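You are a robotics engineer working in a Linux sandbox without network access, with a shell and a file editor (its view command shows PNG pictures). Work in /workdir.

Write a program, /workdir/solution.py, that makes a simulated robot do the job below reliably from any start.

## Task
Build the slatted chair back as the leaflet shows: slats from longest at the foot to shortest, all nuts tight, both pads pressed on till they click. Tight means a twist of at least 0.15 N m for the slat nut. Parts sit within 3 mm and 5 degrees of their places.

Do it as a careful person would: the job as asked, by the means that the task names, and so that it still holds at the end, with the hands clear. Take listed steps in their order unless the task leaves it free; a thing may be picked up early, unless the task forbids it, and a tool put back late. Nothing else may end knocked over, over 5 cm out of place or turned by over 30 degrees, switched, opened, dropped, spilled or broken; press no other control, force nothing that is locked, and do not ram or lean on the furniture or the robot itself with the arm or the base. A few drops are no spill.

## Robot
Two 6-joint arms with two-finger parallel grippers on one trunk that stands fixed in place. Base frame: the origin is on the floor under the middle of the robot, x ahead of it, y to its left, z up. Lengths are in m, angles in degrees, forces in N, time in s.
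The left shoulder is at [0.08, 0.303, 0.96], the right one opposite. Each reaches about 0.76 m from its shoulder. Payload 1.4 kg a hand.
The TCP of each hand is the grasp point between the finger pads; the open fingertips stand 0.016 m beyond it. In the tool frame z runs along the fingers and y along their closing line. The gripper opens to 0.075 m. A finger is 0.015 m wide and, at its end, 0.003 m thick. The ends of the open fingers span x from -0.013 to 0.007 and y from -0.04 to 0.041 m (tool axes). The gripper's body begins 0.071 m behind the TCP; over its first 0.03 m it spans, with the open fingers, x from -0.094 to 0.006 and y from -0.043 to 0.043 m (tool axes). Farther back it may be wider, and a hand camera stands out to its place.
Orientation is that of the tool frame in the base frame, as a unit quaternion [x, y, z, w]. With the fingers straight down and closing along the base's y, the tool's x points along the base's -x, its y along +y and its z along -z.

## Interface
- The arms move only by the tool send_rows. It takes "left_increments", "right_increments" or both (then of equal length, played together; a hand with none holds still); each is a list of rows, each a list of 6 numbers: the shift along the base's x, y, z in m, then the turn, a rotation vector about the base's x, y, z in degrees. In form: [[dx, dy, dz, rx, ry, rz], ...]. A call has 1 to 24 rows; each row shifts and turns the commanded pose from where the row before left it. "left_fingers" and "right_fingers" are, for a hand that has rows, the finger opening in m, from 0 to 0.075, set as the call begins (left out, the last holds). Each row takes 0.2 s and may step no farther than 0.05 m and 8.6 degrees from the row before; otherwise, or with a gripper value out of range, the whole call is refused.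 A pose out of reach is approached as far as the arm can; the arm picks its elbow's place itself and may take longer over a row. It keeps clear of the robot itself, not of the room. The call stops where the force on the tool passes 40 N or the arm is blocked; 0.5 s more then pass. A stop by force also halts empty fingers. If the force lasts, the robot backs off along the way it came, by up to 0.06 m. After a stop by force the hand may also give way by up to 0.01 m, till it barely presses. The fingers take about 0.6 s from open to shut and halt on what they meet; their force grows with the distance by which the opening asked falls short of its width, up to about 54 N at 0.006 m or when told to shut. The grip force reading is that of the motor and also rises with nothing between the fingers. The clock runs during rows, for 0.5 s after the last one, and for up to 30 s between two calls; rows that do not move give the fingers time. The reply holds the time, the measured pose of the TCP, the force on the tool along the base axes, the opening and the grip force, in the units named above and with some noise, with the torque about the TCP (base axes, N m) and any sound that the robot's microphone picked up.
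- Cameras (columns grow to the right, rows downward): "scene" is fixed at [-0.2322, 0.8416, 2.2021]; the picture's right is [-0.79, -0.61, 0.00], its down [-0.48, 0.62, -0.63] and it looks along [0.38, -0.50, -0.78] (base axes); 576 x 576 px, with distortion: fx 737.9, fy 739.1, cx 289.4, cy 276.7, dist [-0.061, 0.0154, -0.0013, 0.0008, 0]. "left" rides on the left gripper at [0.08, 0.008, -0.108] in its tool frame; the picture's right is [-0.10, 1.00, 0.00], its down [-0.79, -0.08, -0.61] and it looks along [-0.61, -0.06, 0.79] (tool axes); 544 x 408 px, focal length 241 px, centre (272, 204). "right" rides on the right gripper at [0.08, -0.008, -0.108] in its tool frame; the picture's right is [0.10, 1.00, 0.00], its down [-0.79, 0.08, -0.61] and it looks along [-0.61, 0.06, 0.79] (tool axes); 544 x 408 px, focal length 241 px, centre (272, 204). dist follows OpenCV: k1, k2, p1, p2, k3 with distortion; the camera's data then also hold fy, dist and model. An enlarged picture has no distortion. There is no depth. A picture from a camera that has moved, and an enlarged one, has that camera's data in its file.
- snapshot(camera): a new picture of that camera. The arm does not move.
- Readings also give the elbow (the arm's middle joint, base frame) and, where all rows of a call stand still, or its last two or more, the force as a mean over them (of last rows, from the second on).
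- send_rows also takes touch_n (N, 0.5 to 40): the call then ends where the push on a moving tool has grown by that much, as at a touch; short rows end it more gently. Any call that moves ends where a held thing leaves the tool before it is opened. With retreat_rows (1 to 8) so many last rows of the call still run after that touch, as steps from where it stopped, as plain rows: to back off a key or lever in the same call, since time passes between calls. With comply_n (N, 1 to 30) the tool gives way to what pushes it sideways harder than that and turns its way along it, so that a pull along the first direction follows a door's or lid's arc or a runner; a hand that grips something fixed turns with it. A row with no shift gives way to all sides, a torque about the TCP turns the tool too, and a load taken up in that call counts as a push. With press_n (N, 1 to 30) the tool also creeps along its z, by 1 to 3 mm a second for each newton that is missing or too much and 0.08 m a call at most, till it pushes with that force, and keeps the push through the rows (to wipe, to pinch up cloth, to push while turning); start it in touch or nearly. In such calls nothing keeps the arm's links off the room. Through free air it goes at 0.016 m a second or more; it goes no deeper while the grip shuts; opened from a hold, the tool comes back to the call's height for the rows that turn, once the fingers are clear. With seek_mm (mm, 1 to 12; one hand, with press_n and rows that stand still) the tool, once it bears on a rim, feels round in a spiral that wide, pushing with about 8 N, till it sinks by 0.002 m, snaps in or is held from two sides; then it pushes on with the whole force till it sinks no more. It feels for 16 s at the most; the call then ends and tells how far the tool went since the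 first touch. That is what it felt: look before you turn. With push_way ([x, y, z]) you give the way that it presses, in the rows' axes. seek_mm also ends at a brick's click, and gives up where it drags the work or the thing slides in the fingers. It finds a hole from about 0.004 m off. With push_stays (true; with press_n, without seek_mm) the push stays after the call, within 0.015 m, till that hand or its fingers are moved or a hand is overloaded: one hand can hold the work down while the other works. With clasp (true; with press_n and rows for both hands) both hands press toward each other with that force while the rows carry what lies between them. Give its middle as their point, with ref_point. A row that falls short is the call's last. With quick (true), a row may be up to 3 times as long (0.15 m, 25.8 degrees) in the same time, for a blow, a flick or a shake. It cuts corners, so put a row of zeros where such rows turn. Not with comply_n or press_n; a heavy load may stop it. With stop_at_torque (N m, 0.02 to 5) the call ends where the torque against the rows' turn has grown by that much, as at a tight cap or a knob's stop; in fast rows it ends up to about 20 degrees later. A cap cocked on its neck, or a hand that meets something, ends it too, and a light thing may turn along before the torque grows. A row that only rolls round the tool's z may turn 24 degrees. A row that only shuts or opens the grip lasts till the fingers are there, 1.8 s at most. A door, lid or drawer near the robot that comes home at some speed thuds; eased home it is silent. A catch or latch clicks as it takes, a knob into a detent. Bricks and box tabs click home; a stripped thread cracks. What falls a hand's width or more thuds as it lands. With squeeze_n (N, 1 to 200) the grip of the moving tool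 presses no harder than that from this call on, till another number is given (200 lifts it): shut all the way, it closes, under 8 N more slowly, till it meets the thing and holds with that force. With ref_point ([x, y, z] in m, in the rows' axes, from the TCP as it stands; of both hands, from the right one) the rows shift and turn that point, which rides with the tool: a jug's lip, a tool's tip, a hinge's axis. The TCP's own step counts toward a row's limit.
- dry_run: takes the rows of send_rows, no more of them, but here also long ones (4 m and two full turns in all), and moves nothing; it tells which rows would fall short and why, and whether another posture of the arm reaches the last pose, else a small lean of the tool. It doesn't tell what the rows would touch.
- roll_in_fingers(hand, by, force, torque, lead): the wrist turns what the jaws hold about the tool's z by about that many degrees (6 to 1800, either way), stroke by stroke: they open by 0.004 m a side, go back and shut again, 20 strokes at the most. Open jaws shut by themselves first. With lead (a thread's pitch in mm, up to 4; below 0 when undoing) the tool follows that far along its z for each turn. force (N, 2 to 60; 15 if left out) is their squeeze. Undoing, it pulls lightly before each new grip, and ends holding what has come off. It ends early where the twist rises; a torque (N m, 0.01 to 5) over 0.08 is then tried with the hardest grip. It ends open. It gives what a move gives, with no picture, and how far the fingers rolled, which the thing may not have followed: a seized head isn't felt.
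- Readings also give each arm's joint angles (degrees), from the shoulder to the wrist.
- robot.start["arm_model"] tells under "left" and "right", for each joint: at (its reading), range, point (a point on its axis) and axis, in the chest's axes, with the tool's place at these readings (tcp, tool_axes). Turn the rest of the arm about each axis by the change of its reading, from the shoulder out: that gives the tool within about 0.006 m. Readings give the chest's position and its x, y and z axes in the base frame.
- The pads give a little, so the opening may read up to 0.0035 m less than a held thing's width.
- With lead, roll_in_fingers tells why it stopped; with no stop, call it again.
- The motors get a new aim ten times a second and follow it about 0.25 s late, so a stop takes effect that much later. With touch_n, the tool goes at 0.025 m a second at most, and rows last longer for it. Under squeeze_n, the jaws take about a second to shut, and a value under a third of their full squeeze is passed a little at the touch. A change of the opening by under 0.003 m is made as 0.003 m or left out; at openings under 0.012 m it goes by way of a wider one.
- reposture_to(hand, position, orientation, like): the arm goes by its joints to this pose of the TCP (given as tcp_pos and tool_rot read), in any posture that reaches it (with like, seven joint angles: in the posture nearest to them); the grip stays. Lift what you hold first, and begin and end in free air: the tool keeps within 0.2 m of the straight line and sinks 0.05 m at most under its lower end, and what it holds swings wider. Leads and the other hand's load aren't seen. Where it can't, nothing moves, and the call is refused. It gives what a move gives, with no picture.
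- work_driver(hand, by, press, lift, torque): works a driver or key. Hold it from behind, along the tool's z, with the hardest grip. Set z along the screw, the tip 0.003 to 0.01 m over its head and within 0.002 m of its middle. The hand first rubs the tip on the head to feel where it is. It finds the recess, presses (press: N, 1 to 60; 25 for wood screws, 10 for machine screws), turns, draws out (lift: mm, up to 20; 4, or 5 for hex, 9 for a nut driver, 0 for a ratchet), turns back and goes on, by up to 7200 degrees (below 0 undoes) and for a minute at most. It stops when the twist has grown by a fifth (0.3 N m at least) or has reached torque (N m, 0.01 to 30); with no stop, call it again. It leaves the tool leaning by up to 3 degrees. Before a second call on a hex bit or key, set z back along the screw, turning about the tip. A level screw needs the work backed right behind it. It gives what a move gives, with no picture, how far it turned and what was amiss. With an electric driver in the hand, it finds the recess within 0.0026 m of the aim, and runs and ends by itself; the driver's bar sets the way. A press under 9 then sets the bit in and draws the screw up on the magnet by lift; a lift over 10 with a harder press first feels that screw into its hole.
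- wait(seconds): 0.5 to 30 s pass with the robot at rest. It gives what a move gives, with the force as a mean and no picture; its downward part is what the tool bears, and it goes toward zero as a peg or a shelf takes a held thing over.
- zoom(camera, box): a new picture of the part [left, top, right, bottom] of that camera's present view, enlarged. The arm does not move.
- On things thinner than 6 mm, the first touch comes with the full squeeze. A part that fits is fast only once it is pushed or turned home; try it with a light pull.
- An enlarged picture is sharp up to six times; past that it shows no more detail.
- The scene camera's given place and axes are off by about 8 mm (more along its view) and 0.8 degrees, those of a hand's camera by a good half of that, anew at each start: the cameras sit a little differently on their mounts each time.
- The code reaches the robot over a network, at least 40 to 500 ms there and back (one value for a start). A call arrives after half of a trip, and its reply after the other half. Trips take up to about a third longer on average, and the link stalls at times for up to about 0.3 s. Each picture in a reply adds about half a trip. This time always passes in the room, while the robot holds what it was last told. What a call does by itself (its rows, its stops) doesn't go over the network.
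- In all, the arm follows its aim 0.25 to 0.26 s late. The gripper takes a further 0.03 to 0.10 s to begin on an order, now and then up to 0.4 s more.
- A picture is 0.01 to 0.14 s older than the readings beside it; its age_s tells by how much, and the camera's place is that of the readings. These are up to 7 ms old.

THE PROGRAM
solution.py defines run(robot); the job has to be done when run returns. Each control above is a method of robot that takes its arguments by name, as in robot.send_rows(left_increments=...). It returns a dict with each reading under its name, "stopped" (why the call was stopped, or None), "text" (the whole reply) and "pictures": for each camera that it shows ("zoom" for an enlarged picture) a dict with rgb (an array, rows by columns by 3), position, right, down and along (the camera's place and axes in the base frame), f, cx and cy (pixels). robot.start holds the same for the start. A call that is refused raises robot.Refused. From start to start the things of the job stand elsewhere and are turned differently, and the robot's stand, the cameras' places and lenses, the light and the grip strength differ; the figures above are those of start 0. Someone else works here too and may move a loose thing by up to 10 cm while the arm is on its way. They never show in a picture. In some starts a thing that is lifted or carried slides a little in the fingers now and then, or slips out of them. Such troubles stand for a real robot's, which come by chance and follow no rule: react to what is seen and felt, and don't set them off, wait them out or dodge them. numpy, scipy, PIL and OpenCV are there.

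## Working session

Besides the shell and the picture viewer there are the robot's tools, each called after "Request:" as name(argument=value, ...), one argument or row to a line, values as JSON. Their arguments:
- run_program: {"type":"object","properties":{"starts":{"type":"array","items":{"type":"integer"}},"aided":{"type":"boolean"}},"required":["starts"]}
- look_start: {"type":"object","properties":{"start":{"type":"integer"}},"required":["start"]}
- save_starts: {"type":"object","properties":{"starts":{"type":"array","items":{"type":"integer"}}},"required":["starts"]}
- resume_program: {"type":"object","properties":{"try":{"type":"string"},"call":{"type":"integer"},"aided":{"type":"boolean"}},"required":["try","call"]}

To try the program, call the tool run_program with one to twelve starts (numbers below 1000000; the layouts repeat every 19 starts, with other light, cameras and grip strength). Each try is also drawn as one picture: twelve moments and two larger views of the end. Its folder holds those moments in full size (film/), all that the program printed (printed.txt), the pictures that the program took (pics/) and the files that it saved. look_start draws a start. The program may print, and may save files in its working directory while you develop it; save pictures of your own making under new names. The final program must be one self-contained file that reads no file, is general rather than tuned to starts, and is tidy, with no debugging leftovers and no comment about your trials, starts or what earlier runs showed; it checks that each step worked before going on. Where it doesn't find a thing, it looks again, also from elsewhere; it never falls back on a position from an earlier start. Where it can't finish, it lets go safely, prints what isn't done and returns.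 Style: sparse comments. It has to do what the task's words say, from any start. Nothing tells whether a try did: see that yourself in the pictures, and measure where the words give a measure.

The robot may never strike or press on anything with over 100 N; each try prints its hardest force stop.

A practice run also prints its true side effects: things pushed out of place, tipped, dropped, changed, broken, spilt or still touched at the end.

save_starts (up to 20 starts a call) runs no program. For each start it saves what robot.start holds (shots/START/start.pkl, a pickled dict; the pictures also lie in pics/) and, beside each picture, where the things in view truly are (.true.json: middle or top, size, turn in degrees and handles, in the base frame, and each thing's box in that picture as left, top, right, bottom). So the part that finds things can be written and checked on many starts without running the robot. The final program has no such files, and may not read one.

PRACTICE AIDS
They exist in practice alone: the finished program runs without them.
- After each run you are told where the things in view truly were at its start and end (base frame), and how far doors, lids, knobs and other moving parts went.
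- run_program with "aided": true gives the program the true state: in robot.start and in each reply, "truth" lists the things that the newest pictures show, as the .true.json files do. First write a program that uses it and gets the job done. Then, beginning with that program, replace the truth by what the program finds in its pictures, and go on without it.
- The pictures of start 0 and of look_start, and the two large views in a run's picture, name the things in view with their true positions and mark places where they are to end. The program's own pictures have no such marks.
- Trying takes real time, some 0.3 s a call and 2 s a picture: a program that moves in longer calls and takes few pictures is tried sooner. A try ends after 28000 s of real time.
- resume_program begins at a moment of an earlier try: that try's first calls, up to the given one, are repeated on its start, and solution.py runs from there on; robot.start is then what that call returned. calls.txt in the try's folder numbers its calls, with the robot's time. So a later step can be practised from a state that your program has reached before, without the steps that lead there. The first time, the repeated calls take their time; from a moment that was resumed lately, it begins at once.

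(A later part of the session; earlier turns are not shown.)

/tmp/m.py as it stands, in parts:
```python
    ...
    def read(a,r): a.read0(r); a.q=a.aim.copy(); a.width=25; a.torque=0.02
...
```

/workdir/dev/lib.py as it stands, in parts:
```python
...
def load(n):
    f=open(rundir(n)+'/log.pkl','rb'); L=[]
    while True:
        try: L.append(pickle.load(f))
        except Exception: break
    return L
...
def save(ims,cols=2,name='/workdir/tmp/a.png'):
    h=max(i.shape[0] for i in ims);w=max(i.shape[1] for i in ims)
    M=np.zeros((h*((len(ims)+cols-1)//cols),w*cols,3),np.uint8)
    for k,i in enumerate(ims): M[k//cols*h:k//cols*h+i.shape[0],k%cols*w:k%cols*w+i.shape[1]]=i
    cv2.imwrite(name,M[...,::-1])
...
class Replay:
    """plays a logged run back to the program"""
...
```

```bash
cd /workdir; cat dev/drv.py dev/e19.py dev/rec.py dev/build.py dev/tr.sh dev/rp.py dev/lib.py dev/smoke.py dev/ed.py dev/e15.py
```

```text
import functools as _ft, traceback as _tb
np.set_printoptions(precision=2,suppress=True,linewidth=200)
_UN=np.repeat([MM,DEG],3)
_STATE=None
def _plain(x):
    if isinstance(x,np.ndarray): return ('np',x.tolist())
    if isinstance(x,Kind): return ('kind',x.name)
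    if isinstance(x,Step): return ('step',x.name)
    if isinstance(x,dict): return ('dict',[(_plain(k),_plain(v)) for k,v in x.items()])
    if isinstance(x,(list,set)): return (type(x).__name__,[_plain(v) for v in x])
    if isinstance(x,np.generic): return x.item()
    return x
def _back(x,job):
    if not isinstance(x,tuple): return x
    t,v=x
    if t=='np': return np.array(v)
    if t=='kind': return next(k for k in [BUFFER,NUT,PAD,SPINE,*SLATS] if k.name==v)
    if t=='step': return next(s for s in job.steps if s.name==v)
    if t=='dict': return {_back(a,job):_back(b,job) for a,b in v}
    return (list if t=='list' else set)(_back(a,job) for a in v)
def _checkpoint(job,name):
    r=job.link.robot
    st=dict(name=name,n=r.n+(_STATE['n'] if _STATE else 0),model=job._model,job={k:_plain(v) for k,v in vars(job).items() if k not in('link','arms','left','right','steps','_model')},
        arms=[{k:_plain(v) for k,v in vars(a).items() if k not in('link','chain')} for a in job.arms])
    open('checkpoints.txt','a').write(repr(st)+'\n')
def _make(robot):
    if _STATE: robot.start={**robot.start,**_STATE['model']}
    job=Job(robot); job._model={k:robot.start[k] for k in('arm_model','chest position')}
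    if _STATE:
        for k,v in _STATE['job'].items(): setattr(job,k,_back(v,job))
        for a,d in zip(job.arms,_STATE['arms']):
            for k,v in d.items(): setattr(a,k,_back(v,job))
    _G['job']=job
    return job
_G={}
def _log(*a):
    r=_G['job'].link
    open('trace.txt','a').write(f"{r.robot.n:4d} {r.reply.get('time',0):6.1f} "+' '.join(str(x) for x in a)+'\n')
def _wrap(cls,name,after=None,before=None):
    fn=getattr(cls,name)
    @_ft.wraps(fn)
    def w(self,*a,**k):
        if before: before(self,*a,**k)
        try: out=fn(self,*a,**k)
        except Trouble as t:
            if not getattr(t,'told',0): _log('TROUBLE in',name,':',t); t.told=1
            raise
        if after: after(self,out,*a,**k)
        return out
    setattr(cls,name,w)
def _p(T): return f"{T[:3,3]/MM} yaw {heading(T):.1f} slope {slope(T):.1f}"
def _true(j,step,word):
    T=j.link.reply.get('truth',[]); p=j.seat(step)[:2,3]+[.02,0]
    return [(t['centre'][2],t['yaw']) for t in T if (word in t['name'] and norm(t['centre'][:2]-p)<.035) or 'spine' in t['name']]
def _hooks():
    def b(j,step): _log('=====',step.name); _checkpoint(j,step.name)
    _wrap(Job,'mount',before=b)
    _wrap(Job,'pull_spine',before=lambda j:_checkpoint(j,'pull'),after=lambda j,o:_log('pulled',_p(j.spine)))
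    _wrap(Job,'calibrate',after=lambda j,o:_log('calibrated',_p(j.spine),[gap(a.eye,a.mount)/_UN for a in j.arms]))
    _wrap(Job,'plan',after=lambda j,o,step,T,v:_log('plan',_p(T),'cost %.1f'%o[0],o[1] and (o[1].name,'tool yaw %.0f tilt %.0f lean %.0f'%(heading(T@inv(o[2])@turn(y=180)),-np.arcsin((T@inv(o[2]))[2,0])/DEG,np.arcsin((T@inv(o[2]))[2,1])/DEG))))
    _wrap(Job,'grasp',after=lambda j,o,arm,kind,tool,w:_log('grasp',arm.name,'miss',gap(arm.tool(),tool)/_UN,'width',arm.width))
    def g0(j,arm,views): _G['g']=arm.grip
    _wrap(Job,'see_grip',before=g0,after=lambda j,o,arm,views:_log('grip change',gap(arm.grip,_G['g'])/_UN,'score %.2f'%_G['best']))
    def s0(j,*a,**k): _G['s']=j.spine
    _wrap(Job,'see_spine',before=s0,after=lambda j,o,*a,**k:_log('spine change',gap(j.spine,_G['s'])/_UN,'score %.2f n %d'%(_G['fit'].score,_G['fit'].count)))
    def l0(a,T,g,*r): _G.update(T=T,lg=g,n0=a.link.robot.n); _log('land from',gap(a.tool()@g,T)/_UN)
    _wrap(Arm,'land',before=l0,after=lambda a,o,T,g,*r:_log('landed   ',gap(a.tool()@g,T)/_UN,'pulses',a.link.robot.n-_G['n0']-1,a.force))
    def sg(j,o,arm,step): _log('sight: part at',gap(arm.tool()@arm.grip,shift(z=step.travel)@j.seat(step))[:5]/_UN[:5])
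    _wrap(Job,'sight',after=sg)
    def go(j,o,arm,*poses,**k):
        if k.get('free') is False: _log('pushed: miss',gap(arm.tool(),poses[-1])/_UN,'force',arm.force)
    _wrap(Job,'go',after=go)
    _wrap(Job,'relay',before=lambda j,arm,step:_log('relay',arm.name))
    _wrap(Job,'insert',before=lambda j,arm,step:(_log('insert',arm.name),_checkpoint(j,'insert '+step.name)))
    _wrap(Job,'sits',after=lambda j,o,step,*a:_log('sits',o,gap(j.spine@j.fitted[step],j.seat(step))/_UN))
    _wrap(Job,'look_over',after=lambda j,o,arm,pts,*a,**k:_log('look',arm.name,pts.mean(0)[:2]/MM,'from',_p(arm.tool()@turn(y=180))))
    def tw(j,o,arm,step,start,angles,**k): _log('twist',arm.name,o,'by %.0f'%((heading(start@inv(arm.tool()))+20)%360-20),'w %.1f'%arm.width,'from',(start-j.at_nut(step,0))[:3,3]/MM,'T',arm.torque,arm.force,_true(j,step,'nut'))
    _wrap(Job,'twist',after=tw)
    _wrap(Job,'tighten',before=lambda j,step:_checkpoint(j,'tighten '+step.name)); _wrap(Job,'click',before=lambda j,step:_checkpoint(j,'click '+step.name))
    _wrap(Arm,'press',after=lambda a,o,n,**k:_log('pressed',a.name,a.force,'clicks',a.link.clicks,'deep %.0f'%((a.tool()-a.tool(a.aim))[2,3]/MM)))
    _wrap(Job,'recover',before=lambda j:(_log('recover'),_checkpoint(j,'recover')))
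    def ask(l,r,name,**k):
        t=[x[:110] for x in r['text'].split('\n') if x.startswith(('heard','stopped')) or 'out of reach' in x]
        if t: _log('   !',t)
    _wrap(Link,'ask',after=ask)
    for n in('pick','fetch','search_spine'): _wrap(Job,n)
    global fit,recognise
    f0,r0=fit,recognise
    def fit(*a,**k):
        f=_G['fit']=f0(*a,**k)
        _G['best']=max(f.score,_G.get('best',0) if _G.get('views') is a[0] and _G.get('shape') is a[1] else 0); _G['views'],_G['shape']=a[:2]
        return f
    def recognise(views,kind,T,*a,**k):
        f=r0(views,kind,T,*a,**k)
        _log('recognise',kind.name,f'{f.score:.2f} n {f.count} {_p(f.T)} moved {gap(f.T,T)/_UN}' if f else f"none at {_p(T)} best {_G['best']:.2f}")
        return f
_hooks()
def _guard(fn):
    def run(robot):
        job=_make(robot if hasattr(type(robot),'reply') else Rec(robot))
        try: fn(job)
        except Exception as e:
            _log(_tb.format_exc()); print('FAILED',repr(e))
    return run
@_guard
def run(job):
    if job.origin is None: job.attempt(job.calibrate)
    if not _STATE or _STATE['name']=='pull': job.attempt(job.pull_spine)
    for step in job.steps:
        if step not in job.done: job.attempt(job.mount,step)
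    for arm in job.arms: job.park(arm)
import pickle as _pickle
class Rec:
    """development recorder: logs every call"""
    def __init__(s, robot):
        s._r=robot; s.start=robot.start; s.Refused=robot.Refused; s.n=0; s.last=robot.start
        s._f=open('log.pkl','wb'); s._dump('start',{},robot.start)
    def _dump(s,name,k,r):
        r={**r,'pictures':{c:{a:b for a,b in p.items() if a!='rgb'} for c,p in (r.get('pictures') or {}).items()}}
        _pickle.dump((name,k,r),s._f); s._f.flush()
    def __getattr__(s,name):
        fn=getattr(s._r,name)
        def call(**k):
            r=fn(**k); s.n+=1; s.last=r; s._dump(name,k,r)
            return r
        return call
"""build.py main.py [run checkpoint-name] -> solution.py"""
import sys,glob
src=''.join(open(f).read() for f in sorted(glob.glob('/workdir/src/*.py')))+open('/workdir/dev/rec.py').read()+open('/workdir/dev/drv.py').read()
if len(sys.argv)>2:
    a,b=sys.argv[2].split('_'); d=glob.glob(f'/workdir/runs/{int(a):03d}_*start{b}')[0]
    st=[s for l in open(d+'/checkpoints.txt') for s in [eval(l,{'inf':1e999})] if s['name']==sys.argv[3]][int(sys.argv[4]) if len(sys.argv)>4 else 0]
    src+=f'_STATE={st!r}\n'; print('resume',d.split('/')[-1],'call',st['n'])
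src+=open(sys.argv[1]).read()
compile(src,'solution.py','exec'); open('/workdir/solution.py','w').write(src)
#!/bin/bash
# tr.sh run_start [extra pattern to hide]
f=$(ls -d /workdir/runs/$(printf %03d ${1%_*})_start${1#*_})/trace.txt
grep -v "grip change\|spine change\|^  \+File\|^    \+[a-z~^]\|land from\|^$${2:+\|$2}" $f | cut -c1-150
"""rp.py run calls(1-3,7) [scale cols]: replays a run with its own program and draws the last fits on the pictures of those calls"""
import sys,runpy
exec(open('/workdir/dev/lib.py').read())
run_=sys.argv[1]; want=[k for part in sys.argv[2].split(',') for k in range(int(part.split('-')[0]),int(part.split('-')[-1])+1)]; last=max(want); scale=float(sys.argv[3]) if len(sys.argv)>3 else 1; cols=int(sys.argv[4]) if len(sys.argv)>4 else 2
r=Replay(run_,last+1); G={}; src=open(rundir(run_)+'/solution.py').read(); os.chdir('/workdir/tmp'); open('trace.txt','w')
exec(compile(src,'program.py','exec'),G)
views=[]; pic=G['Arm'].picture
def picture(a,*x,**k):
    v=pic(a,*x,**k); v.n=r.n; v.fits={}
    if r.n in want: views.append(v)
    return v
G['Arm'].picture=picture
f0=G['fit']
def fit_(vs,shape,T,prior,others=(),*a):
    f=f0(vs,shape,T,prior,others,*a)
    for v in vs:
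        if f.score>v.fits.get(id(shape),(0,))[0]: v.fits[id(shape)]=(f.score,shape,f.T,others)
    return f
G['fit']=fit_
try: G['run'](r)
except End as e: print(e)
ims=[]
for v in views:
    im=cv2.resize(v.rgb.astype(np.uint8),None,fx=scale,fy=scale,interpolation=cv2.INTER_AREA if scale<1 else cv2.INTER_CUBIC)
    im=(255*(im/255)**.75).astype(np.uint8)
    for k,(s,sh,T,o) in enumerate(v.fits.values()):
        for p in ((v.edges(sh,T,o)[1]+.5)*scale-.5).round().astype(int): im[p[1],p[0]:p[0]+2]=[(255,0,0),(255,255,0),(0,255,0)][k%3]
    cv2.putText(im,f'{v.n} '+' '.join('%.2f'%f[0] for f in v.fits.values()),(4,14),0,.5,(255,0,255),1); ims.append(im)
if ims: save(ims,cols)
"""offline helpers on the current src"""
import sys,glob,pickle,os,time
sys.path.insert(0,'/workdir/dev')
for _f in sorted(glob.glob('/workdir/src/*.py')): exec(compile(open(_f).read(),_f,'exec'))
np.set_printoptions(precision=2,suppress=True,linewidth=190)
UN=np.repeat([MM,DEG],3)
def rundir(n):
    if isinstance(n,str) and '_' in n:
        a,b=n.split('_'); return f'/workdir/runs/{int(a):03d}_start{b}'
    return sorted(glob.glob(f'/workdir/runs/{int(n):03d}_*'))[0]
def load(n):
    f=open(rundir(n)+'/log.pkl','rb'); L=[]
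    while True:
        try: L.append(pickle.load(f))
        except Exception: break
    return L
def withrgb(n,i,r):
    out={}
    for c,p in (r.get('pictures') or {}).items():
        out[c]=p if 'rgb' in p else {**p,'rgb':cv2.imread(f'{rundir(n)}/pics/{i:03d}_{c}.png')[...,::-1]}
    return {**r,'pictures':out}
def draw(view,items,others=(),scale=1,mask=True):
    im=view.rgb.copy()
    if mask: im[view.mask>0]=im[view.mask>0]*.6+[0,0,60]
    im=cv2.resize(im.astype(np.uint8),None,fx=scale,fy=scale,interpolation=cv2.INTER_CUBIC)
    for k,(sh,T) in enumerate(items):
        i,uv,n,_=view.edges(sh,T,others)
        for p in ((uv+.5)*scale-.5).round().astype(int): im[p[1],p[0]:p[0]+2]=[(255,0,0),(255,255,0),(0,255,0)][k%3]
    return im
def save(ims,cols=2,name='/workdir/tmp/a.png'):
    h=max(i.shape[0] for i in ims);w=max(i.shape[1] for i in ims)
    M=np.zeros((h*((len(ims)+cols-1)//cols),w*cols,3),np.uint8)
    for k,i in enumerate(ims): M[k//cols*h:k//cols*h+i.shape[0],k%cols*w:k%cols*w+i.shape[1]]=i
    cv2.imwrite(name,M[...,::-1])
class End(BaseException): pass
class Replay:
    """plays a logged run back to the program"""
    class Refused(Exception): pass
    def __init__(s,n,upto=10**9):
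        s.L=load(n); s.n=0; s.upto=upto; d=rundir(n)+'/pics/'
        files=sorted((f for f in os.listdir(d) if f.endswith('.png') and not f.startswith('000_')),key=lambda f:int(f.split('_')[0]))
        calls=[i for i,(name,k,r) in enumerate(s.L) if i and r.get('pictures')]
        s.files={i:d+f for i,f in zip(calls,files[len(files)-len(calls):])}
        s.start=s.last=s.L[0][2]
    def reply(s,i):
        r=s.L[i][2]
        if i in s.files: r={**r,'pictures':{c:{**p,'rgb':cv2.imread(s.files[i])[...,::-1]} for c,p in r['pictures'].items()}}
        return r
    def __getattr__(s,name):
        def call(**k):
            if s.n+1>=min(len(s.L),s.upto+1): raise End('log ends')
            if s.L[s.n+1][0]!=name: raise End(f'call {s.n+1}: logged {s.L[s.n+1][0]}, asked {name}')
            s.n+=1; s.last=s.reply(s.n); return s.last
        return call
def collect(run,names,upto=10**9):
    """replays a run with its own program; returns (call, method, job state, args) snapshots taken after the named Job methods"""
    import copy
    r=Replay(run,upto); G={}; src=open(rundir(run)+'/solution.py').read(); cwd=os.getcwd(); os.chdir('/workdir/tmp'); open('trace.txt','w'); out=[]
    exec(compile(src,'program.py','exec'),G)
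    def hook(name):
        fn=getattr(G['Job'],name)
        def w(j,*a,**k):
            o=fn(j,*a,**k); arm=a[0] if a and hasattr(a[0],'tool') else None
            out.append(dict(n=r.n,name=name,args=a,spine=j.spine,table=j.table,tool=arm and arm.tool(),grip=arm and arm.grip,held=arm and arm.held and arm.held.name,fitted={s.name:T for s,T in j.fitted.items()}))
            return o
        setattr(G['Job'],name,w)
    for n in names: hook(n)
    try: G['run'](r)
    except End: pass
    os.chdir(cwd)
    def conv(v):
        u=View.__new__(View); u.__dict__.update({k:x for k,x in vars(v).items() if k!='colour'}); return u
    for o in out: o['views']=[conv(v) for a in o['args'] if isinstance(a,list) for v in a]; del o['args']
    return out
"""smoke.py main run checkpoint calls: runs the current code on logged replies (leniently matched) to catch exceptions"""
import sys,subprocess,shutil
exec(open('/workdir/dev/lib.py').read())
main,run_,name,count=sys.argv[1:5]
src=''.join(open(f).read() for f in sorted(glob.glob('/workdir/src/*.py')))+open('/workdir/dev/rec.py').read()+open('/workdir/dev/drv.py').read()
class Lenient(Replay):
    def __getattr__(s,name):
        def call(**k):
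            s.left-=1
            n=next((i for i in range(s.n+1,len(s.L)) if s.L[i][0]==name and (name=='send_rows' or s.L[i][1].get('camera')==k.get('camera'))),None)
            if n is None or s.left<0: raise End('log ends')
            s.n=n; s.last=s.reply(n); return s.last
        return call
r=Lenient(run_); r.left=int(count)
if name!='-':
    st=[s for l in open(rundir(run_)+'/checkpoints.txt') for s in [eval(l,{'inf':1e999})] if s['name']==name][0]
    r.n=st['n']; k=max(i for i in range(r.n+1) if 'left_tcp_pos' in r.L[i][2]); r.start=r.L[k][2]; src+=f'_STATE={st!r}\n'
src+=open(main).read(); os.chdir('/workdir/tmp'); open('trace.txt','w'); G={}
exec(compile(src,'program.py','exec'),G)
try: G['run'](r)
except End as e: print(e)
print(''.join(l[:140].rstrip()+'\n' for l in open('trace.txt') if 'change' not in l)[-int(sys.argv[5]) if len(sys.argv)>5 else -2500:])
def sub(f,a,b,n=1):
    f='/workdir/'+f; s=open(f).read(); assert s.count(a)==n,(f,a,s.count(a)); open(f,'w').write(s.replace(a,b))
def between(f,a,b,new):
    f='/workdir/'+f; s=open(f).read(); assert s.count(a)==1,(f,a,s.count(a)); i=s.index(a); j=s.index(b,i) if b else len(s); open(f,'w').write(s[:i]+new+s[j:])
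def _extra(r): return [l[:70] for l in r['text'].split('\n') if not l.startswith(('left','chest','right','time'))]
def _nut(r,p): return [(t['centre'][2],t['yaw']) for t in r.get('truth',[]) if ('nut' in t['name'] and np.hypot(t['centre'][0]-p[0]-.025,t['centre'][1]-p[1])<.03) or 'spine' in t['name']]
def thread(job,step,curve):
    height=7.5
    def tool(yaw,dz=0): return pose(p=job.seat(step)[:3,3])@shift(z=height+6+dz)@down(yaw)@shift(z=-16)
    options=[]
    for arm in job.arms:
        x,y=job.seat(step)[:2,3]-arm.chain.point[0,:2]
        yaws=np.arctan2(y,x)/DEG+np.arange(120,-121,-8)
        for ok,run in itertools.groupby(yaws,key=lambda yaw:arm.joints(tool(yaw,12),margin=4) is not None):
            run=list(run)
            if ok: options.append((np.hypot(x,y)-min(len(run),23),arm,run))
    _,arm,ys=cheapest(options); cut=max(0,len(ys)-23); ys=ys[cut//2:][:23]; p=job.seat(step)[:3,3]
    _log('thread',arm.name,ys[0],ys[-1],[(o[1].name,len(o[2])) for o in options])
    job.travel(arm,tool(ys[0]),fingers=38); job.see_spine(arm,[arm.snapshot()])
    job.go(arm,tool(ys[0],18),still=0); job.go(arm,tool(ys[0]),speed=8)
    for k in range(18):
        _log('  start miss',gap(arm.tool(),tool(ys[0]))/_UN)
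        arm.rest(1,fingers=0,squeeze_n=200); w=arm.width
        axis=pose(p=job.seat(step)[:3,3]); here=arm.tool(); path=[arm.q]
        for y in ys[1:]: path.append(arm.joints(axis@shift(z=(y-ys[0])/250)@turn(z=y-ys[0])@inv(axis)@here,path[-1]))
        ok=arm.follow(path[1:],speed=42.5,still=0,free=False,stop_at_torque=.3); r=job.link.reply
        _log('fwd',k,'w',w,'miss',(gap(arm.tool(),arm.tool(path[-1]))/_UN)[[0,1,2,5]],'lag5 %.1f'%((arm.aim-arm.q)[5]/DEG),'F',arm.force,'T',r[arm.name+'_torque'][2],_extra(r),_nut(r,p))
        if not ok: break
        height-=.5
        end=arm.tool()
        job.go(arm,shift(z=11)@end,tool(ys[0]-25,11),tool(ys[0],9),wait=2,fingers=38,still=0,speed=110,quick=True)
        job.go(arm,tool(ys[0]),speed=6,still=2)
        _log('  back',_nut(job.link.reply,p))
        if k%4==3: job.see_spine(arm,[arm.snapshot()])
    arm.rest(3); r=job.link.reply; _log('rest T',r[arm.name+'_torque'][2],arm.force,_nut(r,p))
    arm.rest(1,fingers=38); r=job.link.reply; _log('open T',r[arm.name+'_torque'][2],arm.force,_nut(r,p))
    job.rise(arm,still=4); height=0.5
    job.see_spine(arm,[arm.snapshot()])
    if curve:
        y0=ys[5]
        job.go(arm,tool(y0,18),still=0); job.go(arm,tool(y0),speed=8); arm.rest(1,fingers=0,squeeze_n=200); here=arm.tool();axis=pose(p=job.seat(step)[:3,3])
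        for k in range(1,14):
            arm.follow([arm.joints(axis@turn(z=-2*k)@inv(axis)@here)],still=2,free=False); r=job.link.reply
            _log('more',k,'yaw %.1f'%(heading(arm.tool()@inv(here))),'lag5 %.1f'%((arm.aim-arm.q)[5]/DEG),'F',arm.force,'T',r[arm.name+'_torque'][2],_extra(r),_nut(r,p))
            if _nut(r,p)[0][1]<_G.setdefault('yaw0',_nut(r,p)[0][1])-2: break
        arm.rest(1,fingers=38); job.rise(arm,still=4)
    return arm
@_guard
def run(job):
    for k,step in enumerate(job.steps[8:12]):
        if step in job.fitted: continue
        _log('=====',step.name); _checkpoint(job,step.name)
        arm=job.fetch(step) if k or not any(a.held for a in job.arms) else next(a for a in job.arms if a.held)
        job.insert(arm,step); job.release(arm); _checkpoint(job,'thread '+step.name)
        arm=thread(job,step,k==0)
        try: job.check(arm,step)
        except Trouble: job.fitted[step]=step.seat
    _checkpoint(job,'pads')
```

```bash
cd /workdir; ls runs/031_start15 | head; ls runs/031_start15/film | head -20; dev/tr.sh 31_15 | head -60
```

```text
calls.txt
checkpoints.txt
film
film.png
log.pkl
pics
printed.txt
solution.py
trace.txt
00_0s.png
01_37s.png
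02_87s.png
03_138s.png
04_201s.png
05_310s.png
06_423s.png
07_651s.png
08_763s.png
09_896s.png
10_1104s.png
11_1258s.png
   4   12.2 look left [410.   0.] from [325.82  50.32 906.98] yaw 1.5 slope 20.8
  30   81.6 look right [395.13  -3.03] from [313.9  -54.73 906.01] yaw -1.7 slope 20.9
  54  142.7 calibrated [385.48   3.14 743.42] yaw -90.3 slope 0.0 [array([ 2.08, -1.29,  1.2 ,  0.13, -0.3 , -0.45]), array([-0.08,  8.04,  2.85, -0.2
  56  147.9 look right [312.74   3.14] from [231.03 -61.3  914.02] yaw -1.5 slope 21.6
  63  167.7 grasp left miss [ 0.7   0.71  1.6  -0.18 -0.03  0.07] width 55.9
  64  171.5 pushed: miss [17.57 -4.48  1.   -1.48 -3.14 -0.05] force [ 5.22 -2.83  0.54]
  65  173.3 pushed: miss [ 0.92 -1.   -0.3  -0.1  -0.37 -0.05] force [ 1.68 -0.55 -1.42]
  68  177.7 pulled [311.27  -3.33 744.49] yaw -89.9 slope 0.3
  68  177.7 ===== buffer 1
  72  190.3 look right [ 385.48 -326.86] from [ 252.99 -376.97 1015.97] yaw -1.3 slope 21.9
  73  190.3 recognise buffer 0.82 n 516 [ 299.4  -236.6   746.71] yaw 46.5 slope 0.3 moved [-0.6  -0.6   0.29 -0.12  0.27  1.5 ]
  73  190.3 plan [ 299.4  -236.6   746.71] yaw 46.5 slope 0.3 cost 0.3 ('right', 'tool yaw 47 tilt -0 lean 0')
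  76  195.8 recognise buffer 0.82 n 518 [ 298.71 -235.39  745.17] yaw 46.2 slope 0.4 moved [-0.69  1.21 -1.54 -0.3  -0.31 -0.3 ]
  76  195.8 plan [ 298.71 -235.39  745.17] yaw 46.2 slope 0.4 cost 0.3 ('right', 'tool yaw 46 tilt -0 lean -0')
  79  203.4 grasp right miss [-1.99  0.58 -1.12  0.19  0.25 -0.1 ] width 30.7
  82  206.0 insert right
  85  211.4 sight: part at [ 0.79 -4.11 36.39 -0.98  1.18]
  88  218.4 pushed: miss [ 0.38  0.4   2.    0.47 -0.28 -0.13] force [ 0.28 -0.1   0.79]
  90  218.4 sight: part at [ 0.48  0.39  5.92 -0.7  -1.07]
  95  226.5 landed    [ 0.81  1.6   2.11  0.65 -0.61 -0.33] pulses 4 [-0.01 -0.09  0.54]
  96  229.0 pushed: miss [ 1.85  3.23  9.    1.06 -0.81 -0.31] force [-1.97 -2.79  3.18]
  98  229.0 sight: part at [ 2.04  2.46 -0.01 -0.75 -1.6 ]
 100  234.0 pushed: miss [ 1.54  0.26  1.94  0.11 -0.28 -0.05] force [-2.15 -3.86 -0.12]
 102  234.0 sight: part at [ 1.26  0.29  5.59 -0.96 -0.2 ]
 106  241.2 landed    [-0.29  0.39 -1.23 -0.39 -0.14  0.02] pulses 3 [-1.01 -1.56  0.65]
 107  243.4 pushed: miss [-0.02  1.18  1.61  0.1  -0.12 -0.02] force [-0.09 -0.05  0.8 ]
 109  243.4 sight: part at [ 0.24  1.19 -7.45 -0.49 -0.77]
 110  246.8 pushed: miss [ 0.29  0.26  2.5   0.28 -0.06  0.07] force [-0.86 -0.3   2.96]
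 114  250.6 recognise buffer 0.82 n 408 [311.31  87.24 761.6 ] yaw -89.9 slope 0.1 moved [-0.2  -0.94  1.54 -0.01 -0.05  0.11]
 114  250.6 sits True [-0.21 -0.19 -0.09 -0.01 -0.05  0.11]
 114  250.6 ===== buffer 2
 117  258.2 look right [ 385.48 -326.86] from [ 253.31 -376.28 1011.33] yaw -1.7 slope 20.9
 118  258.2 recognise buffer 0.76 n 550 [ 336.19 -431.21  745.9 ] yaw 100.6 slope 0.1 moved [  0.19  -1.21  -0.52   0.14  -0.01 100.55]
 118  258.2 plan [ 336.19 -431.21  745.9 ] yaw 100.6 slope 0.1 cost 0.5 ('right', 'tool yaw 11 tilt -0 lean 0')
 121  263.1 recognise buffer 0.81 n 524 [ 336.   -430.81  745.92] yaw 100.4 slope 0.2 moved [-0.2   0.4   0.02 -0.32 -0.05 -0.16]
 121  263.1 plan [ 336.   -430.81  745.92] yaw 100.4 slope 0.2 cost 0.5 ('right', 'tool yaw 10 tilt -0 lean -0')
 124  270.7 grasp right miss [ 0.02 -0.47 -0.35  0.06  0.01 -0.07] width 34.4
 127  273.2 insert right
 130  278.8 sight: part at [-1.45  2.5  32.95  6.67  0.34]
 133  285.7 pushed: miss [ 1.16  0.4   1.96  0.14 -0.42  0.04] force [0.02 0.25 0.61]
 135  285.7 sight: part at [ 1.5  -0.43  5.98  0.19  0.39]
 140  294.0 landed    [-0.35 -0.05  0.14  0.21  0.27 -0.05] pulses 4 [-1.   -1.13  1.21]
 141  296.1 pushed: miss [ 1.36  0.42  2.26  0.03 -0.27 -0.15] force [-0.01 -0.54  0.95]
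 143  296.1 sight: part at [ 1.33  0.21 -7.27 -0.3  -0.35]
 144  299.5 pushed: miss [ 0.28  0.52  2.07  0.   -0.28  0.31] force [-2.01 -1.7   1.21]
 148  303.6 recognise buffer 0.82 n 422 [311.6    7.23 761.34] yaw -89.8 slope 0.1 moved [-0.6   0.33  1.13  0.03 -0.41  0.3 ]
 148  303.6 sits True [-0.16  0.32 -0.06  0.03 -0.41  0.3 ]
 148  303.6 ===== buffer 3
 150  309.5 look right [ 385.48 -326.86] from [ 252.47 -373.38 1013.5 ] yaw -1.3 slope 21.7
 151  309.5 recognise buffer 0.80 n 552 [ 301.32 -373.81  746.74] yaw 15.7 slope 0.2 moved [ 1.32  0.19  0.31 -0.12  0.21 15.74]
 151  309.5 plan [ 301.32 -373.81  746.74] yaw 15.7 slope 0.2 cost 0.5 ('right', 'tool yaw -74 tilt 0 lean -0')
 154  315.4 recognise buffer 0.83 n 536 [ 301.16 -373.4   745.34] yaw 15.8 slope 0.1 moved [-0.16  0.4  -1.4   0.2  -0.15  0.01]
 154  315.4 plan [ 301.16 -373.4   745.34] yaw 15.8 slope 0.1 cost 0.4 ('right', 'tool yaw -74 tilt -0 lean -0')
 157  323.0 grasp right miss [-0.41 -0.3  -0.65  0.24  0.07 -0.24] width 34.8
 160  325.4 insert right
 163  330.7 sight: part at [-2.64  2.49 33.1  -1.11  1.01]
 166  337.3 pushed: miss [-0.91  0.21 -0.36 -0.06  0.28  0.04] force [-0.51 -0.31  0.7 ]
 168  337.3 sight: part at [-0.31 -0.84  3.62  0.79  0.01]
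 171  343.0 landed    [-0.51 -0.   -0.05  0.29  0.35 -0.14] pulses 2 [-1.36 -1.04  2.62]
 172  345.2 pushed: miss [-0.07 -0.08  7.94  0.33  0.25 -0.25] force [-0.01 -0.19  7.51]
```

```bash
cd /workdir; ls shots | head -30; python3 - <<'E'
import json,glob
for s in range(19):
    f=glob.glob(f'shots/{s}/pics/*scene*.true.json')
    if not f: print(s,'none'); continue
    d=json.load(open(f[0]))
    if s==0: print(str(d)[:1500])
E
```

```text
0
1
10
11
12
13
14
15
16
17
18
2
3
4
5
6
7
8
9
{'time_s': 0.0, 'things': [{'name': 'backrest spine', 'centre': [0.431, -0.107, 0.764], 'size': [0.363, 0.1, 0.049], 'yaw': -90.0, 'tilt': 0, 'foot_top_z': [0.74, 0.789], 'box': [268, 238, 348, 303]}, {'name': 'rubber buffer', 'centre': [0.367, -0.435, 0.746], 'size': [0.036, 0.032, 0.012], 'yaw': -90.0, 'tilt': 0, 'foot_top_z': [0.74, 0.752], 'box': [384, 215, 400, 229]}, {'name': 'extra long slat', 'centre': [0.431, 0.128, 0.778], 'size': [0.04, 0.32, 0.033], 'yaw': -90.0, 'tilt': 0, 'foot_top_z': [0.761, 0.794], 'box': [214, 333, 283, 375]}, {'name': 'rubber buffer', 'centre': [0.357, -0.541, 0.746], 'size': [0.036, 0.032, 0.012], 'yaw': -58.0, 'tilt': 0, 'foot_top_z': [0.74, 0.752], 'box': [409, 195, 421, 208]}, {'name': 'long slat', 'centre': [0.431, 0.338, 0.774], 'size': [0.04, 0.284, 0.027], 'yaw': -90.0, 'tilt': 0, 'foot_top_z': [0.761, 0.788], 'box': [130, 362, 234, 442]}, {'name': 'rubber buffer', 'centre': [0.431, -0.474, 0.755], 'size': [0.036, 0.032, 0.012], 'yaw': -90.0, 'tilt': 0, 'foot_top_z': [0.749, 0.761], 'box': [373, 194, 388, 209]}, {'name': 'medium slat', 'centre': [0.431, 0.268, 0.772], 'size': [0.04, 0.248, 0.021], 'yaw': -90.0, 'tilt': 0, 'foot_top_z': [0.761, 0.782], 'box': [158, 347, 248, 415]}, {'name': 'rubber buffer', 'centre': [0.35, -0.339, 0.746], 'size':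 [0.036, 0.032, 0.012], 'yaw': 82.0, 'tilt': 0, 'foot_top_z': [0.74, 0.752], 'box': [369, 238, 386, 253]}, {'name': 'short slat', 'centre': [0.431, 0.198, 0.769], 'size': [0.04, 0.212, 0.017
```

```bash
cd /workdir; python3 - <<'E'
import json,glob
for s in range(19):
    f=glob.glob(f'shots/{s}/pics/*scene*.true.json')
    d=json.load(open(f[0]))
    sp=[t for t in d['things'] if 'spine' in t['name']][0]['centre']
    out=[]
    for t in d['things']:
        if 'slat' in t['name'] or 'spine' in t['name']: continue
        out.append(f"{t['name'].split()[-1][:3]}({(t['centre'][0]-sp[0])*1000:.0f},{(t['centre'][1]-sp[1])*1000:.0f},{t['centre'][2]*1000-740:.0f}{'/%d'%t['tilt'] if t['tilt'] else ''})")
    print(s,' '.join(sorted(out)))
E
dev/tr.sh 31_15 | grep -n "=====\|TROUBLE\|FAILED" | head -30
```

```text
0 buf(-64,-328,6) buf(-74,-434,6) buf(-81,-232,6) buf(0,-367,15) pad(137,-275,23) pad(137,-395,23)
1 boa(75,-337,11) buf(-86,-328,6) buf(-92,-437,6) buf(-98,-219,6) buf(15,-406,15) pad(137,-277,23) pad(137,-397,23)
2 buf(-29,-292,15) buf(-85,-235,6) buf(-87,-396,6) buf(0,-430,15) pad(137,-394,23) pad(149,-266,23)
3 buf(-71,-357,6) buf(-95,-424,6) buf(-99,-273,6) buf(0,-431,15) pad(137,-275,23) pad(137,-395,23)
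4 buf(-51,-279,11/18) buf(-62,-429,6) buf(-77,-344,6) buf(-87,-217,6) pad(137,-275,23) pad(137,-395,23)
5 buf(-76,-222,6) buf(-97,-286,6) buf(14,-400,15) buf(2,-303,15) pad(139,-275,23) pad(139,-395,23)
6 buf(-59,-346,6) buf(-89,-222,6) buf(-97,-407,6) buf(0,-431,15) pad(137,-275,23) pad(137,-395,23)
7 boa(77,-340,11) buf(-58,-276,6) buf(-92,-347,6) buf(2,-326,15) buf(2,-436,15) pad(139,-280,23) pad(139,-400,23)
8 buf(-61,-435,6) buf(-79,-223,6) buf(-82,-368,6) buf(-99,-301,6) pad(137,-275,23) pad(137,-395,23)
9 boa(80,-343,11) buf(-2,-433,15) buf(-75,-385,6) buf(-81,-222,6) buf(-91,-285,6) pad(138,-279,23) pad(145,-399,23)
10 buf(-37,-258,13/21) buf(-38,-357,13/18) buf(-94,-433,6) buf(-95,-285,6) pad(137,-274,23) pad(137,-394,23)
11 buf(-55,-348,6) buf(-90,-286,6) buf(-92,-410,6) buf(30,-417,15) pad(137,-274,23) pad(137,-394,23)
12 buf(-43,-361,12/16) buf(-49,-240,6) buf(-83,-299,6) buf(0,-431,15) pad(137,-275,23) pad(137,-395,23)
13 boa(75,-335,11) buf(-39,-289,13/17) buf(-47,-354,11/14) buf(-94,-222,6) buf(-98,-421,6) pad(137,-275,23) pad(137,-395,23)
14 boa(78,-333,11) buf(-55,-235,6) buf(-55,-331,6) buf(-79,-425,6) buf(-9,-290,15) pad(140,-393,23) pad(160,-241,23)
15 buf(-32,-315,14/31) buf(-55,-432,6) buf(-89,-374,6) buf(-90,-237,6) pad(138,-273,23) pad(138,-393,23)
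16 buf(-20,-415,15) buf(-82,-384,6) buf(-98,-292,6) buf(11,-265,15) pad(137,-274,23) pad(137,-394,23)
17 boa(75,-334,11) buf(-48,-333,11/13) buf(-58,-249,6) buf(-79,-401,6) buf(0,-430,15) pad(137,-274,23) pad(137,-394,23)
18 buf(-100,-257,6) buf(-17,-278,15) buf(-6,-392,15) buf(-81,-364,6) pad(137,-275,23) pad(137,-395,23)
9:  68  177.7 ===== buffer 1
31: 114  250.6 ===== buffer 2
48: 148  303.6 ===== buffer 3
70: 189  365.3 ===== buffer 4
176: 318  550.6 TROUBLE in pick : no buffer is to be seen within reach
178: 320  555.7 ===== buffer 4
220: 366  613.1 TROUBLE in pick : there is no way to take the buffer
222: 368  616.9 ===== buffer 4
283: 446  731.0 TROUBLE in look_over : the left camera has no view of that place
285: 448  735.2 ===== buffer 4
343: 522  842.2 TROUBLE in look_over : the left camera has no view of that place
345: 524  846.2 ===== buffer 4
443: 649 1020.9 TROUBLE in pick : no buffer is to be seen within reach
445: 651 1025.9 ===== buffer 4
497: 710 1099.6 TROUBLE in pick : there is no way to take the buffer
499: 712 1103.5 ===== buffer 4
587: 824 1256.3 TROUBLE in pick : no buffer is to be seen within reach
```

```bash
cd /workdir; python3 - <<'E'
import json,glob
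for s in range(19):
    f=glob.glob(f'shots/{s}/pics/*scene*.true.json')
    d=json.load(open(f[0]))
    sp=[t for t in d['things'] if 'spine' in t['name']][0]['centre']
    out=[]
    for t in d['things']:
        if 'nut' not in t['name']: continue
        out.append(f"({(t['centre'][0]-sp[0])*1000:.0f},{(t['centre'][1]-sp[1])*1000:.0f},{t['centre'][2]*1000-740:.0f}{'/%d'%t['tilt'] if t['tilt'] else ''})")
    print(s,' '.join(sorted(out)))
E
dev/tr.sh 31_15 | sed -n 70,90p;dev/tr.sh 31_15 | sed -n 212,221p
```

```text
0 (63,-239,22) (63,-303,22) (63,-367,22) (63,-431,22)
1 (55,-459,16) (63,-241,22) (63,-305,22) (63,-369,22)
2 (40,-470,9/20) (63,-238,22) (63,-302,22) (63,-366,22)
3 (63,-239,22) (63,-303,22) (63,-367,22) (63,-431,22)
4 (30,-455,16) (63,-239,22) (63,-303,22) (63,-367,22)
5 (65,-239,22) (65,-303,22) (65,-367,22) (65,-431,22)
6 (63,-239,22) (63,-303,22) (63,-367,22) (63,-431,22)
7 (48,-295,16) (65,-244,22) (65,-372,22) (65,-436,22)
8 (63,-239,22) (63,-303,22) (63,-367,22) (63,-431,22)
9 (62,-248,22) (66,-311,22) (70,-375,22) (74,-439,22)
10 (63,-238,22) (63,-302,22) (63,-366,22) (63,-430,22)
11 (-8,-477,12/90) (63,-238,22) (63,-302,22) (63,-366,22)
12 (63,-239,22) (63,-303,22) (63,-367,22) (63,-431,22)
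13 (63,-239,22) (63,-303,22) (63,-367,22) (63,-431,22)
14 (66,-237,22) (66,-301,22) (66,-365,22) (66,-429,22)
15 (44,-465,11/51) (64,-237,22) (64,-301,22) (64,-365,22)
16 (63,-238,22) (63,-302,22) (63,-366,22) (63,-430,22)
17 (63,-238,22) (63,-302,22) (63,-366,22) (63,-430,22)
18 (19,-454,16) (49,-357,17/7) (63,-239,22) (63,-303,22)
 189  365.3 ===== buffer 4
 191  370.8 look right [ 385.48 -326.86] from [ 251.6  -376.62 1015.19] yaw -1.5 slope 21.6
 192  370.8 recognise buffer 0.80 n 526 [ 360.1  -314.09  756.3 ] yaw 87.7 slope 30.9 moved [ -1.9   -4.09   9.88   1.13 -30.9   -2.27]
 192  370.8 plan [ 360.1  -314.09  756.3 ] yaw 87.7 slope 30.9 cost inf None
 193  370.8 recognise buffer none at [ 624.   -432.    746.42] yaw 90.0 slope 0.0 best 0.47
 195  377.4 look right [ 624. -432.] from [ 567.65 -421.98  915.54] yaw 1.3 slope 21.6
 196  377.4 recognise buffer none at [ 542.   -414.    746.42] yaw 0.0 slope 0.0 best 0.38
 197  377.4 recognise buffer none at [ 540.   -360.    746.42] yaw 0.0 slope 0.0 best 0.42
 198  377.4 recognise buffer none at [ 542.   -234.    746.42] yaw 0.0 slope 0.0 best 0.39
 199  377.4 recognise buffer none at [ 540.   -284.    746.42] yaw 0.0 slope 0.0 best 0.37
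 201  383.6 look right [ 542. -414.] from [ 520.36 -422.47  914.12] yaw 0.1 slope 10.5
 202  383.6 recognise buffer none at [ 528.   -288.    746.42] yaw 0.0 slope 0.0 best 0.33
 203  383.6 recognise buffer none at [ 530.   -412.    746.42] yaw 0.0 slope 0.0 best 0.35
 204  383.6 recognise buffer none at [ 548.   -230.    746.42] yaw 0.0 slope 0.0 best 0.42
 205  383.6 recognise buffer none at [ 530.   -362.    746.42] yaw 0.0 slope 0.0 best 0.36
 206  383.6 recognise buffer none at [ 558.   -368.    746.42] yaw 90.0 slope 0.0 best 0.38
 208  390.6 look right [ 540. -360.] from [ 516.09 -366.53  908.31] yaw 0.1 slope 9.4
 209  390.6 recognise buffer none at [ 528.   -292.    746.42] yaw 0.0 slope 0.0 best 0.37
 210  390.6 recognise buffer none at [ 528.   -370.    746.42] yaw 0.0 slope 0.0 best 0.36
 211  390.6 recognise buffer none at [ 550.   -240.    746.42] yaw 0.0 slope 0.0 best 0.41
 212  390.6 recognise buffer none at [ 550.   -418.    746.42] yaw 0.0 slope 0.0 best 0.37
 358  599.3 recognise buffer none at [ 548.   -294.    746.42] yaw 0.0 slope 0.0 best 0.36
 359  599.3 recognise buffer none at [ 554.   -378.    746.42] yaw 90.0 slope 0.0 best 0.40
 360  599.3 recognise buffer none at [ 520.   -288.    746.42] yaw 90.0 slope 0.0 best 0.38
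 362  608.4 look right [ 485.48 -266.86] from [ 317.74 -279.53 1018.12] yaw 0.1 slope 21.2
 363  608.4 recognise buffer 0.81 n 490 [ 358.6  -313.2   755.17] yaw 87.2 slope 23.5 moved [ -3.4   -1.2    8.74  -0.02 -23.47  -2.81]
 363  608.4 plan [ 358.6  -313.2   755.17] yaw 87.2 slope 23.5 cost 0.5 ('right', 'tool yaw -3 tilt 23 lean 1')
 366  613.1 recognise buffer 0.82 n 512 [ 359.09 -313.16  754.26] yaw 87.6 slope 30.4 moved [ 0.49  0.04 -0.91  0.73 -6.94  0.63]
 366  613.1 plan [ 359.09 -313.16  754.26] yaw 87.6 slope 30.4 cost inf None
 366  613.1 TROUBLE in pick : there is no way to take the buffer
 366  613.1 recover
```

```bash
cd /workdir; cat > dev/mont.py <<'E'
"""mont.py scale cols run:call ... -> tmp/a.png (plain pictures of those calls)"""
import sys
exec(open('/workdir/dev/lib.py').read())
scale,cols=float(sys.argv[1]),int(sys.argv[2]); ims=[]; R={}
for a in sys.argv[3:]:
    run_,calls=a.split(':'); r=R.setdefault(run_,Replay(run_))
    for c in calls.split(','):
        i=min(k for k in r.files if k>=int(c)); im=cv2.imread(r.files[i])[...,::-1]
        im=cv2.resize(im,None,fx=scale,fy=scale,interpolation=cv2.INTER_AREA if scale<1 else cv2.INTER_CUBIC); im=(255*(im/255)**.75).astype(np.uint8)
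        cv2.putText(im,f'{run_} {i}',(4,14),0,.5,(255,0,255),1); ims.append(im)
save(ims,cols)
E
for s in 2 11 18; do echo == $s; dev/tr.sh 31_$s | grep "=====\|TROUBLE\|FAILED" | cut -c1-100| tail -n +9 | head -40 | awk '{printf "%s | ", $0} END {print ""}' | tr -s ' '; done
```

```text
== 2
 474 677.4 ===== extra long slat | 581 794.7 ===== long slat | 589 809.7 TROUBLE in grasp : the fingers do not get down beside the long slat | 592 814.4 ===== long slat | 695 937.3 TROUBLE in insert : the long slat does not go on | 697 940.0 ===== long slat | 740 984.8 ===== medium slat | 748 999.6 TROUBLE in grasp : the fingers do not get down beside the medium slat | 751 1004.1 ===== medium slat | 813 1079.1 ===== short slat | 880 1164.8 ===== nut 1 | 1038 1378.3 TROUBLE in insert : the nut does not go on | 1040 1381.2 ===== nut 1 | 1159 1512.6 TROUBLE in insert : the nut does not go on | 1161 1515.6 ===== nut 1 | 1281 1646.4 TROUBLE in insert : the nut does not go on | 1283 1649.4 ===== nut 1 | 1397 1773.5 TROUBLE in insert : the nut does not go on | 1399 1776.4 ===== nut 1 | 1505 1892.7 TROUBLE in insert : the nut does not go on | 1507 1895.5 ===== nut 1 | 1617 2014.3 TROUBLE in insert : the nut does not go on | 1619 2017.0 ===== nut 1 | 1741 2150.7 TROUBLE in insert : the nut does not go on | 
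== 11
 417 649.8 ===== nut 1 | 543 939.7 ===== nut 2 | 594 1022.5 TROUBLE in tighten : the fingers did not close on the nut | 597 1027.3 ===== nut 2 | 621 1066.3 ===== nut 3 | 682 1189.0 TROUBLE in tighten : the fingers did not close on the nut | 685 1193.8 ===== nut 3 | 702 1239.8 TROUBLE in tighten : the fingers did not close on the nut | 705 1244.8 ===== nut 3 | 718 1278.5 TROUBLE in tighten : the fingers did not close on the nut | 721 1283.2 ===== nut 3 | 746 1339.3 ===== nut 4 | 841 1462.6 TROUBLE in pick : the nut is not where it was | 843 1467.9 ===== nut 4 | 857 1479.7 TROUBLE in pick : the nut is not where it was | 859 1485.7 ===== nut 4 | 932 1579.2 TROUBLE in pick : the nut is not where it was | 934 1584.7 ===== nut 4 | 1008 1679.5 TROUBLE in pick : the nut is not where it was | 1010 1684.1 ===== nut 4 | 1084 1778.8 TROUBLE in pick : the nut is not where it was | 1086 1783.7 ===== nut 4 | 1164 1881.7 TROUBLE in pick : the nut is not where it was | 1166 1886.3 ===== nut 4 | 1238 1981.4 TROUBLE in pick : the nut is not where it was | 
== 18
 369 549.8 ===== nut 1 | 491 794.2 ===== nut 2 | 504 816.4 TROUBLE in relay : there is nowhere to put the nut down | 505 821.6 ===== nut 2 | 507 821.6 TROUBLE in relay : there is nowhere to put the nut down | 508 826.6 ===== nut 2 | 510 826.6 TROUBLE in relay : there is nowhere to put the nut down | 511 831.8 ===== nut 2 | 513 831.8 TROUBLE in relay : there is nowhere to put the nut down | 514 836.9 ===== nut 2 | 516 836.9 TROUBLE in relay : there is nowhere to put the nut down | 517 841.9 ===== nut 2 | 519 841.9 TROUBLE in relay : there is nowhere to put the nut down | 520 847.1 ===== nut 2 | 522 847.1 TROUBLE in relay : there is nowhere to put the nut down | 
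```

```bash
cd /workdir; dev/tr.sh 31_11 | awk '$1>=746 && $1<=860' | grep -v "none at" | head -30;  dev/tr.sh 31_18 | awk '$1>=491 && $1<=505' | head -20; python3 dev/mont.py 1 2 31_11:748,839,840 31_18:493,497,498
```

```text
 746 1339.3 recognise nut 0.77 n 290 [358.99 -13.17 790.34] yaw -41.6 slope 0.4 moved [ 0.16 -0.7   2.41  0.79 -0.12 44.28]
 746 1339.3 sits True [-0.13  0.34  0.17  0.79 -0.12 44.28]
 746 1339.3 ===== nut 4
 748 1345.4 look right [ 433.94 -266.16] from [ 271.75 -274.81 1032.19] yaw 0.9 slope 22.4
 751 1345.4 recognise nut 0.76 n 74 [363.66  90.7  775.44] yaw -7.6 slope 3.5 moved [ -8.34 -15.3   10.46   0.5   -3.42  -7.59]
 751 1345.4 plan [363.66  90.7  775.44] yaw -7.6 slope 3.5 cost inf None
 753 1349.4 look right [ 363.94 -206.16] from [ 254.48 -258.2  1020.79] yaw -0.6 slope 11.7
 758 1356.5 look left [372. 102.] from [386.62 101.38 924.94] yaw -0.1 slope 1.5
 765 1361.7 look left [314. 202.] from [329.95 200.53 926.19] yaw -0.3 slope 1.4
 772 1369.9 look right [ 533.94 -206.16] from [ 369.57 -226.12 1021.4 ] yaw -0.4 slope 19.0
 776 1374.2 look right [352. -54.] from [360.53 -59.49 920.83] yaw 0.1 slope 0.5
 782 1381.2 look right [ 363.94 -386.16] from [ 244.   -403.88  978.41] yaw -1.1 slope 22.1
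 786 1388.7 look left [382.  30.] from [398.38  31.38 926.13] yaw -0.0 slope 0.9
 793 1397.9 look right [ 533.94 -386.16] from [ 372.98 -382.55 1018.79] yaw 0.2 slope 19.7
 796 1402.8 look right [363.94 -26.16] from [247.89 -94.16 973.07] yaw -1.4 slope 21.2
 803 1415.3 look left [368. 168.] from [385.6  165.5  924.22] yaw -0.3 slope 0.8
 812 1428.8 look right [533.94 -26.16] from [ 379.55  -61.05 1020.16] yaw 0.3 slope 19.8
 818 1440.0 look left [363.94 153.84] from [248.57 177.1  973.7 ] yaw -0.1 slope 20.2
 824 1444.7 look left [533.94 153.84] from [ 376.9   167.58 1023.47] yaw -0.3 slope 20.8
 829 1449.8 look left [363.94 333.84] from [ 239.7   370.55 1028.2 ] yaw 1.6 slope 22.2
 831 1449.8 recognise nut 0.82 n 106 [355.94  59.03 788.46] yaw 39.9 slope 1.3 moved [-18.06  29.03  23.48   0.15  -1.3   39.93]
 831 1449.8 plan [355.94  59.03 788.46] yaw 39.9 slope 1.3 cost 7.3 ('right', 'tool yaw 85 tilt 1 lean -1')
 841 1462.6 TROUBLE in pick : the nut is not where it was
 841 1462.6 recover
 843 1467.9 ===== nut 4
 845 1472.8 look right [ 433.94 -266.16] from [ 274.59 -275.47 1032.38] yaw 0.9 slope 21.9
 848 1472.8 recognise nut 0.80 n 74 [367.56 100.84 766.69] yaw -6.8 slope 5.0 moved [-2.44 -5.16  1.71  0.81 -4.9  -6.82]
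 848 1472.8 plan [367.56 100.84 766.69] yaw -6.8 slope 5.0 cost 9.0 ('right', 'tool yaw 83 tilt 1 lean -10')
 857 1479.7 TROUBLE in pick : the nut is not where it was
 857 1479.7 recover
 491  794.2 recognise nut 0.81 n 290 [365.43  84.15 783.68] yaw -93.5 slope 0.3 moved [ 0.13 -0.22  0.98  0.51 -0.67 -1.87]
 491  794.2 sits True [ 0.38  0.11  0.15  0.51 -0.67 -1.87]
 491  794.2 ===== nut 2
 494  803.7 look right [ 446.69 -334.93] from [ 285.73 -337.8  1018.71] yaw -0.1 slope 21.5
 495  803.7 recognise nut 0.79 n 284 [ 464.79 -459.84  755.62] yaw -1.5 slope 0.0 moved [ 2.79 -1.84 -3.57  0.04 -0.03 -1.5 ]
 495  803.7 plan [ 464.79 -459.84  755.62] yaw -1.5 slope 0.0 cost 0.0 ('right', 'tool yaw -1 tilt 0 lean 0')
 498  808.5 recognise nut 0.80 n 288 [ 462.52 -461.27  757.41] yaw -1.7 slope 0.3 moved [-2.27 -1.43  1.79 -0.14 -0.23 -0.19]
 498  808.5 plan [ 462.52 -461.27  757.41] yaw -1.7 slope 0.3 cost 0.0 ('right', 'tool yaw -2 tilt 0 lean -0')
 501  814.4 grasp right miss [-0.03 -5.78  1.61 -0.15 -0.64 -0.2 ] width 26.4
 504  816.4 relay right
 504  816.4 TROUBLE in relay : there is nowhere to put the nut down
 504  816.4 recover
 505  821.6 ===== nut 2
```

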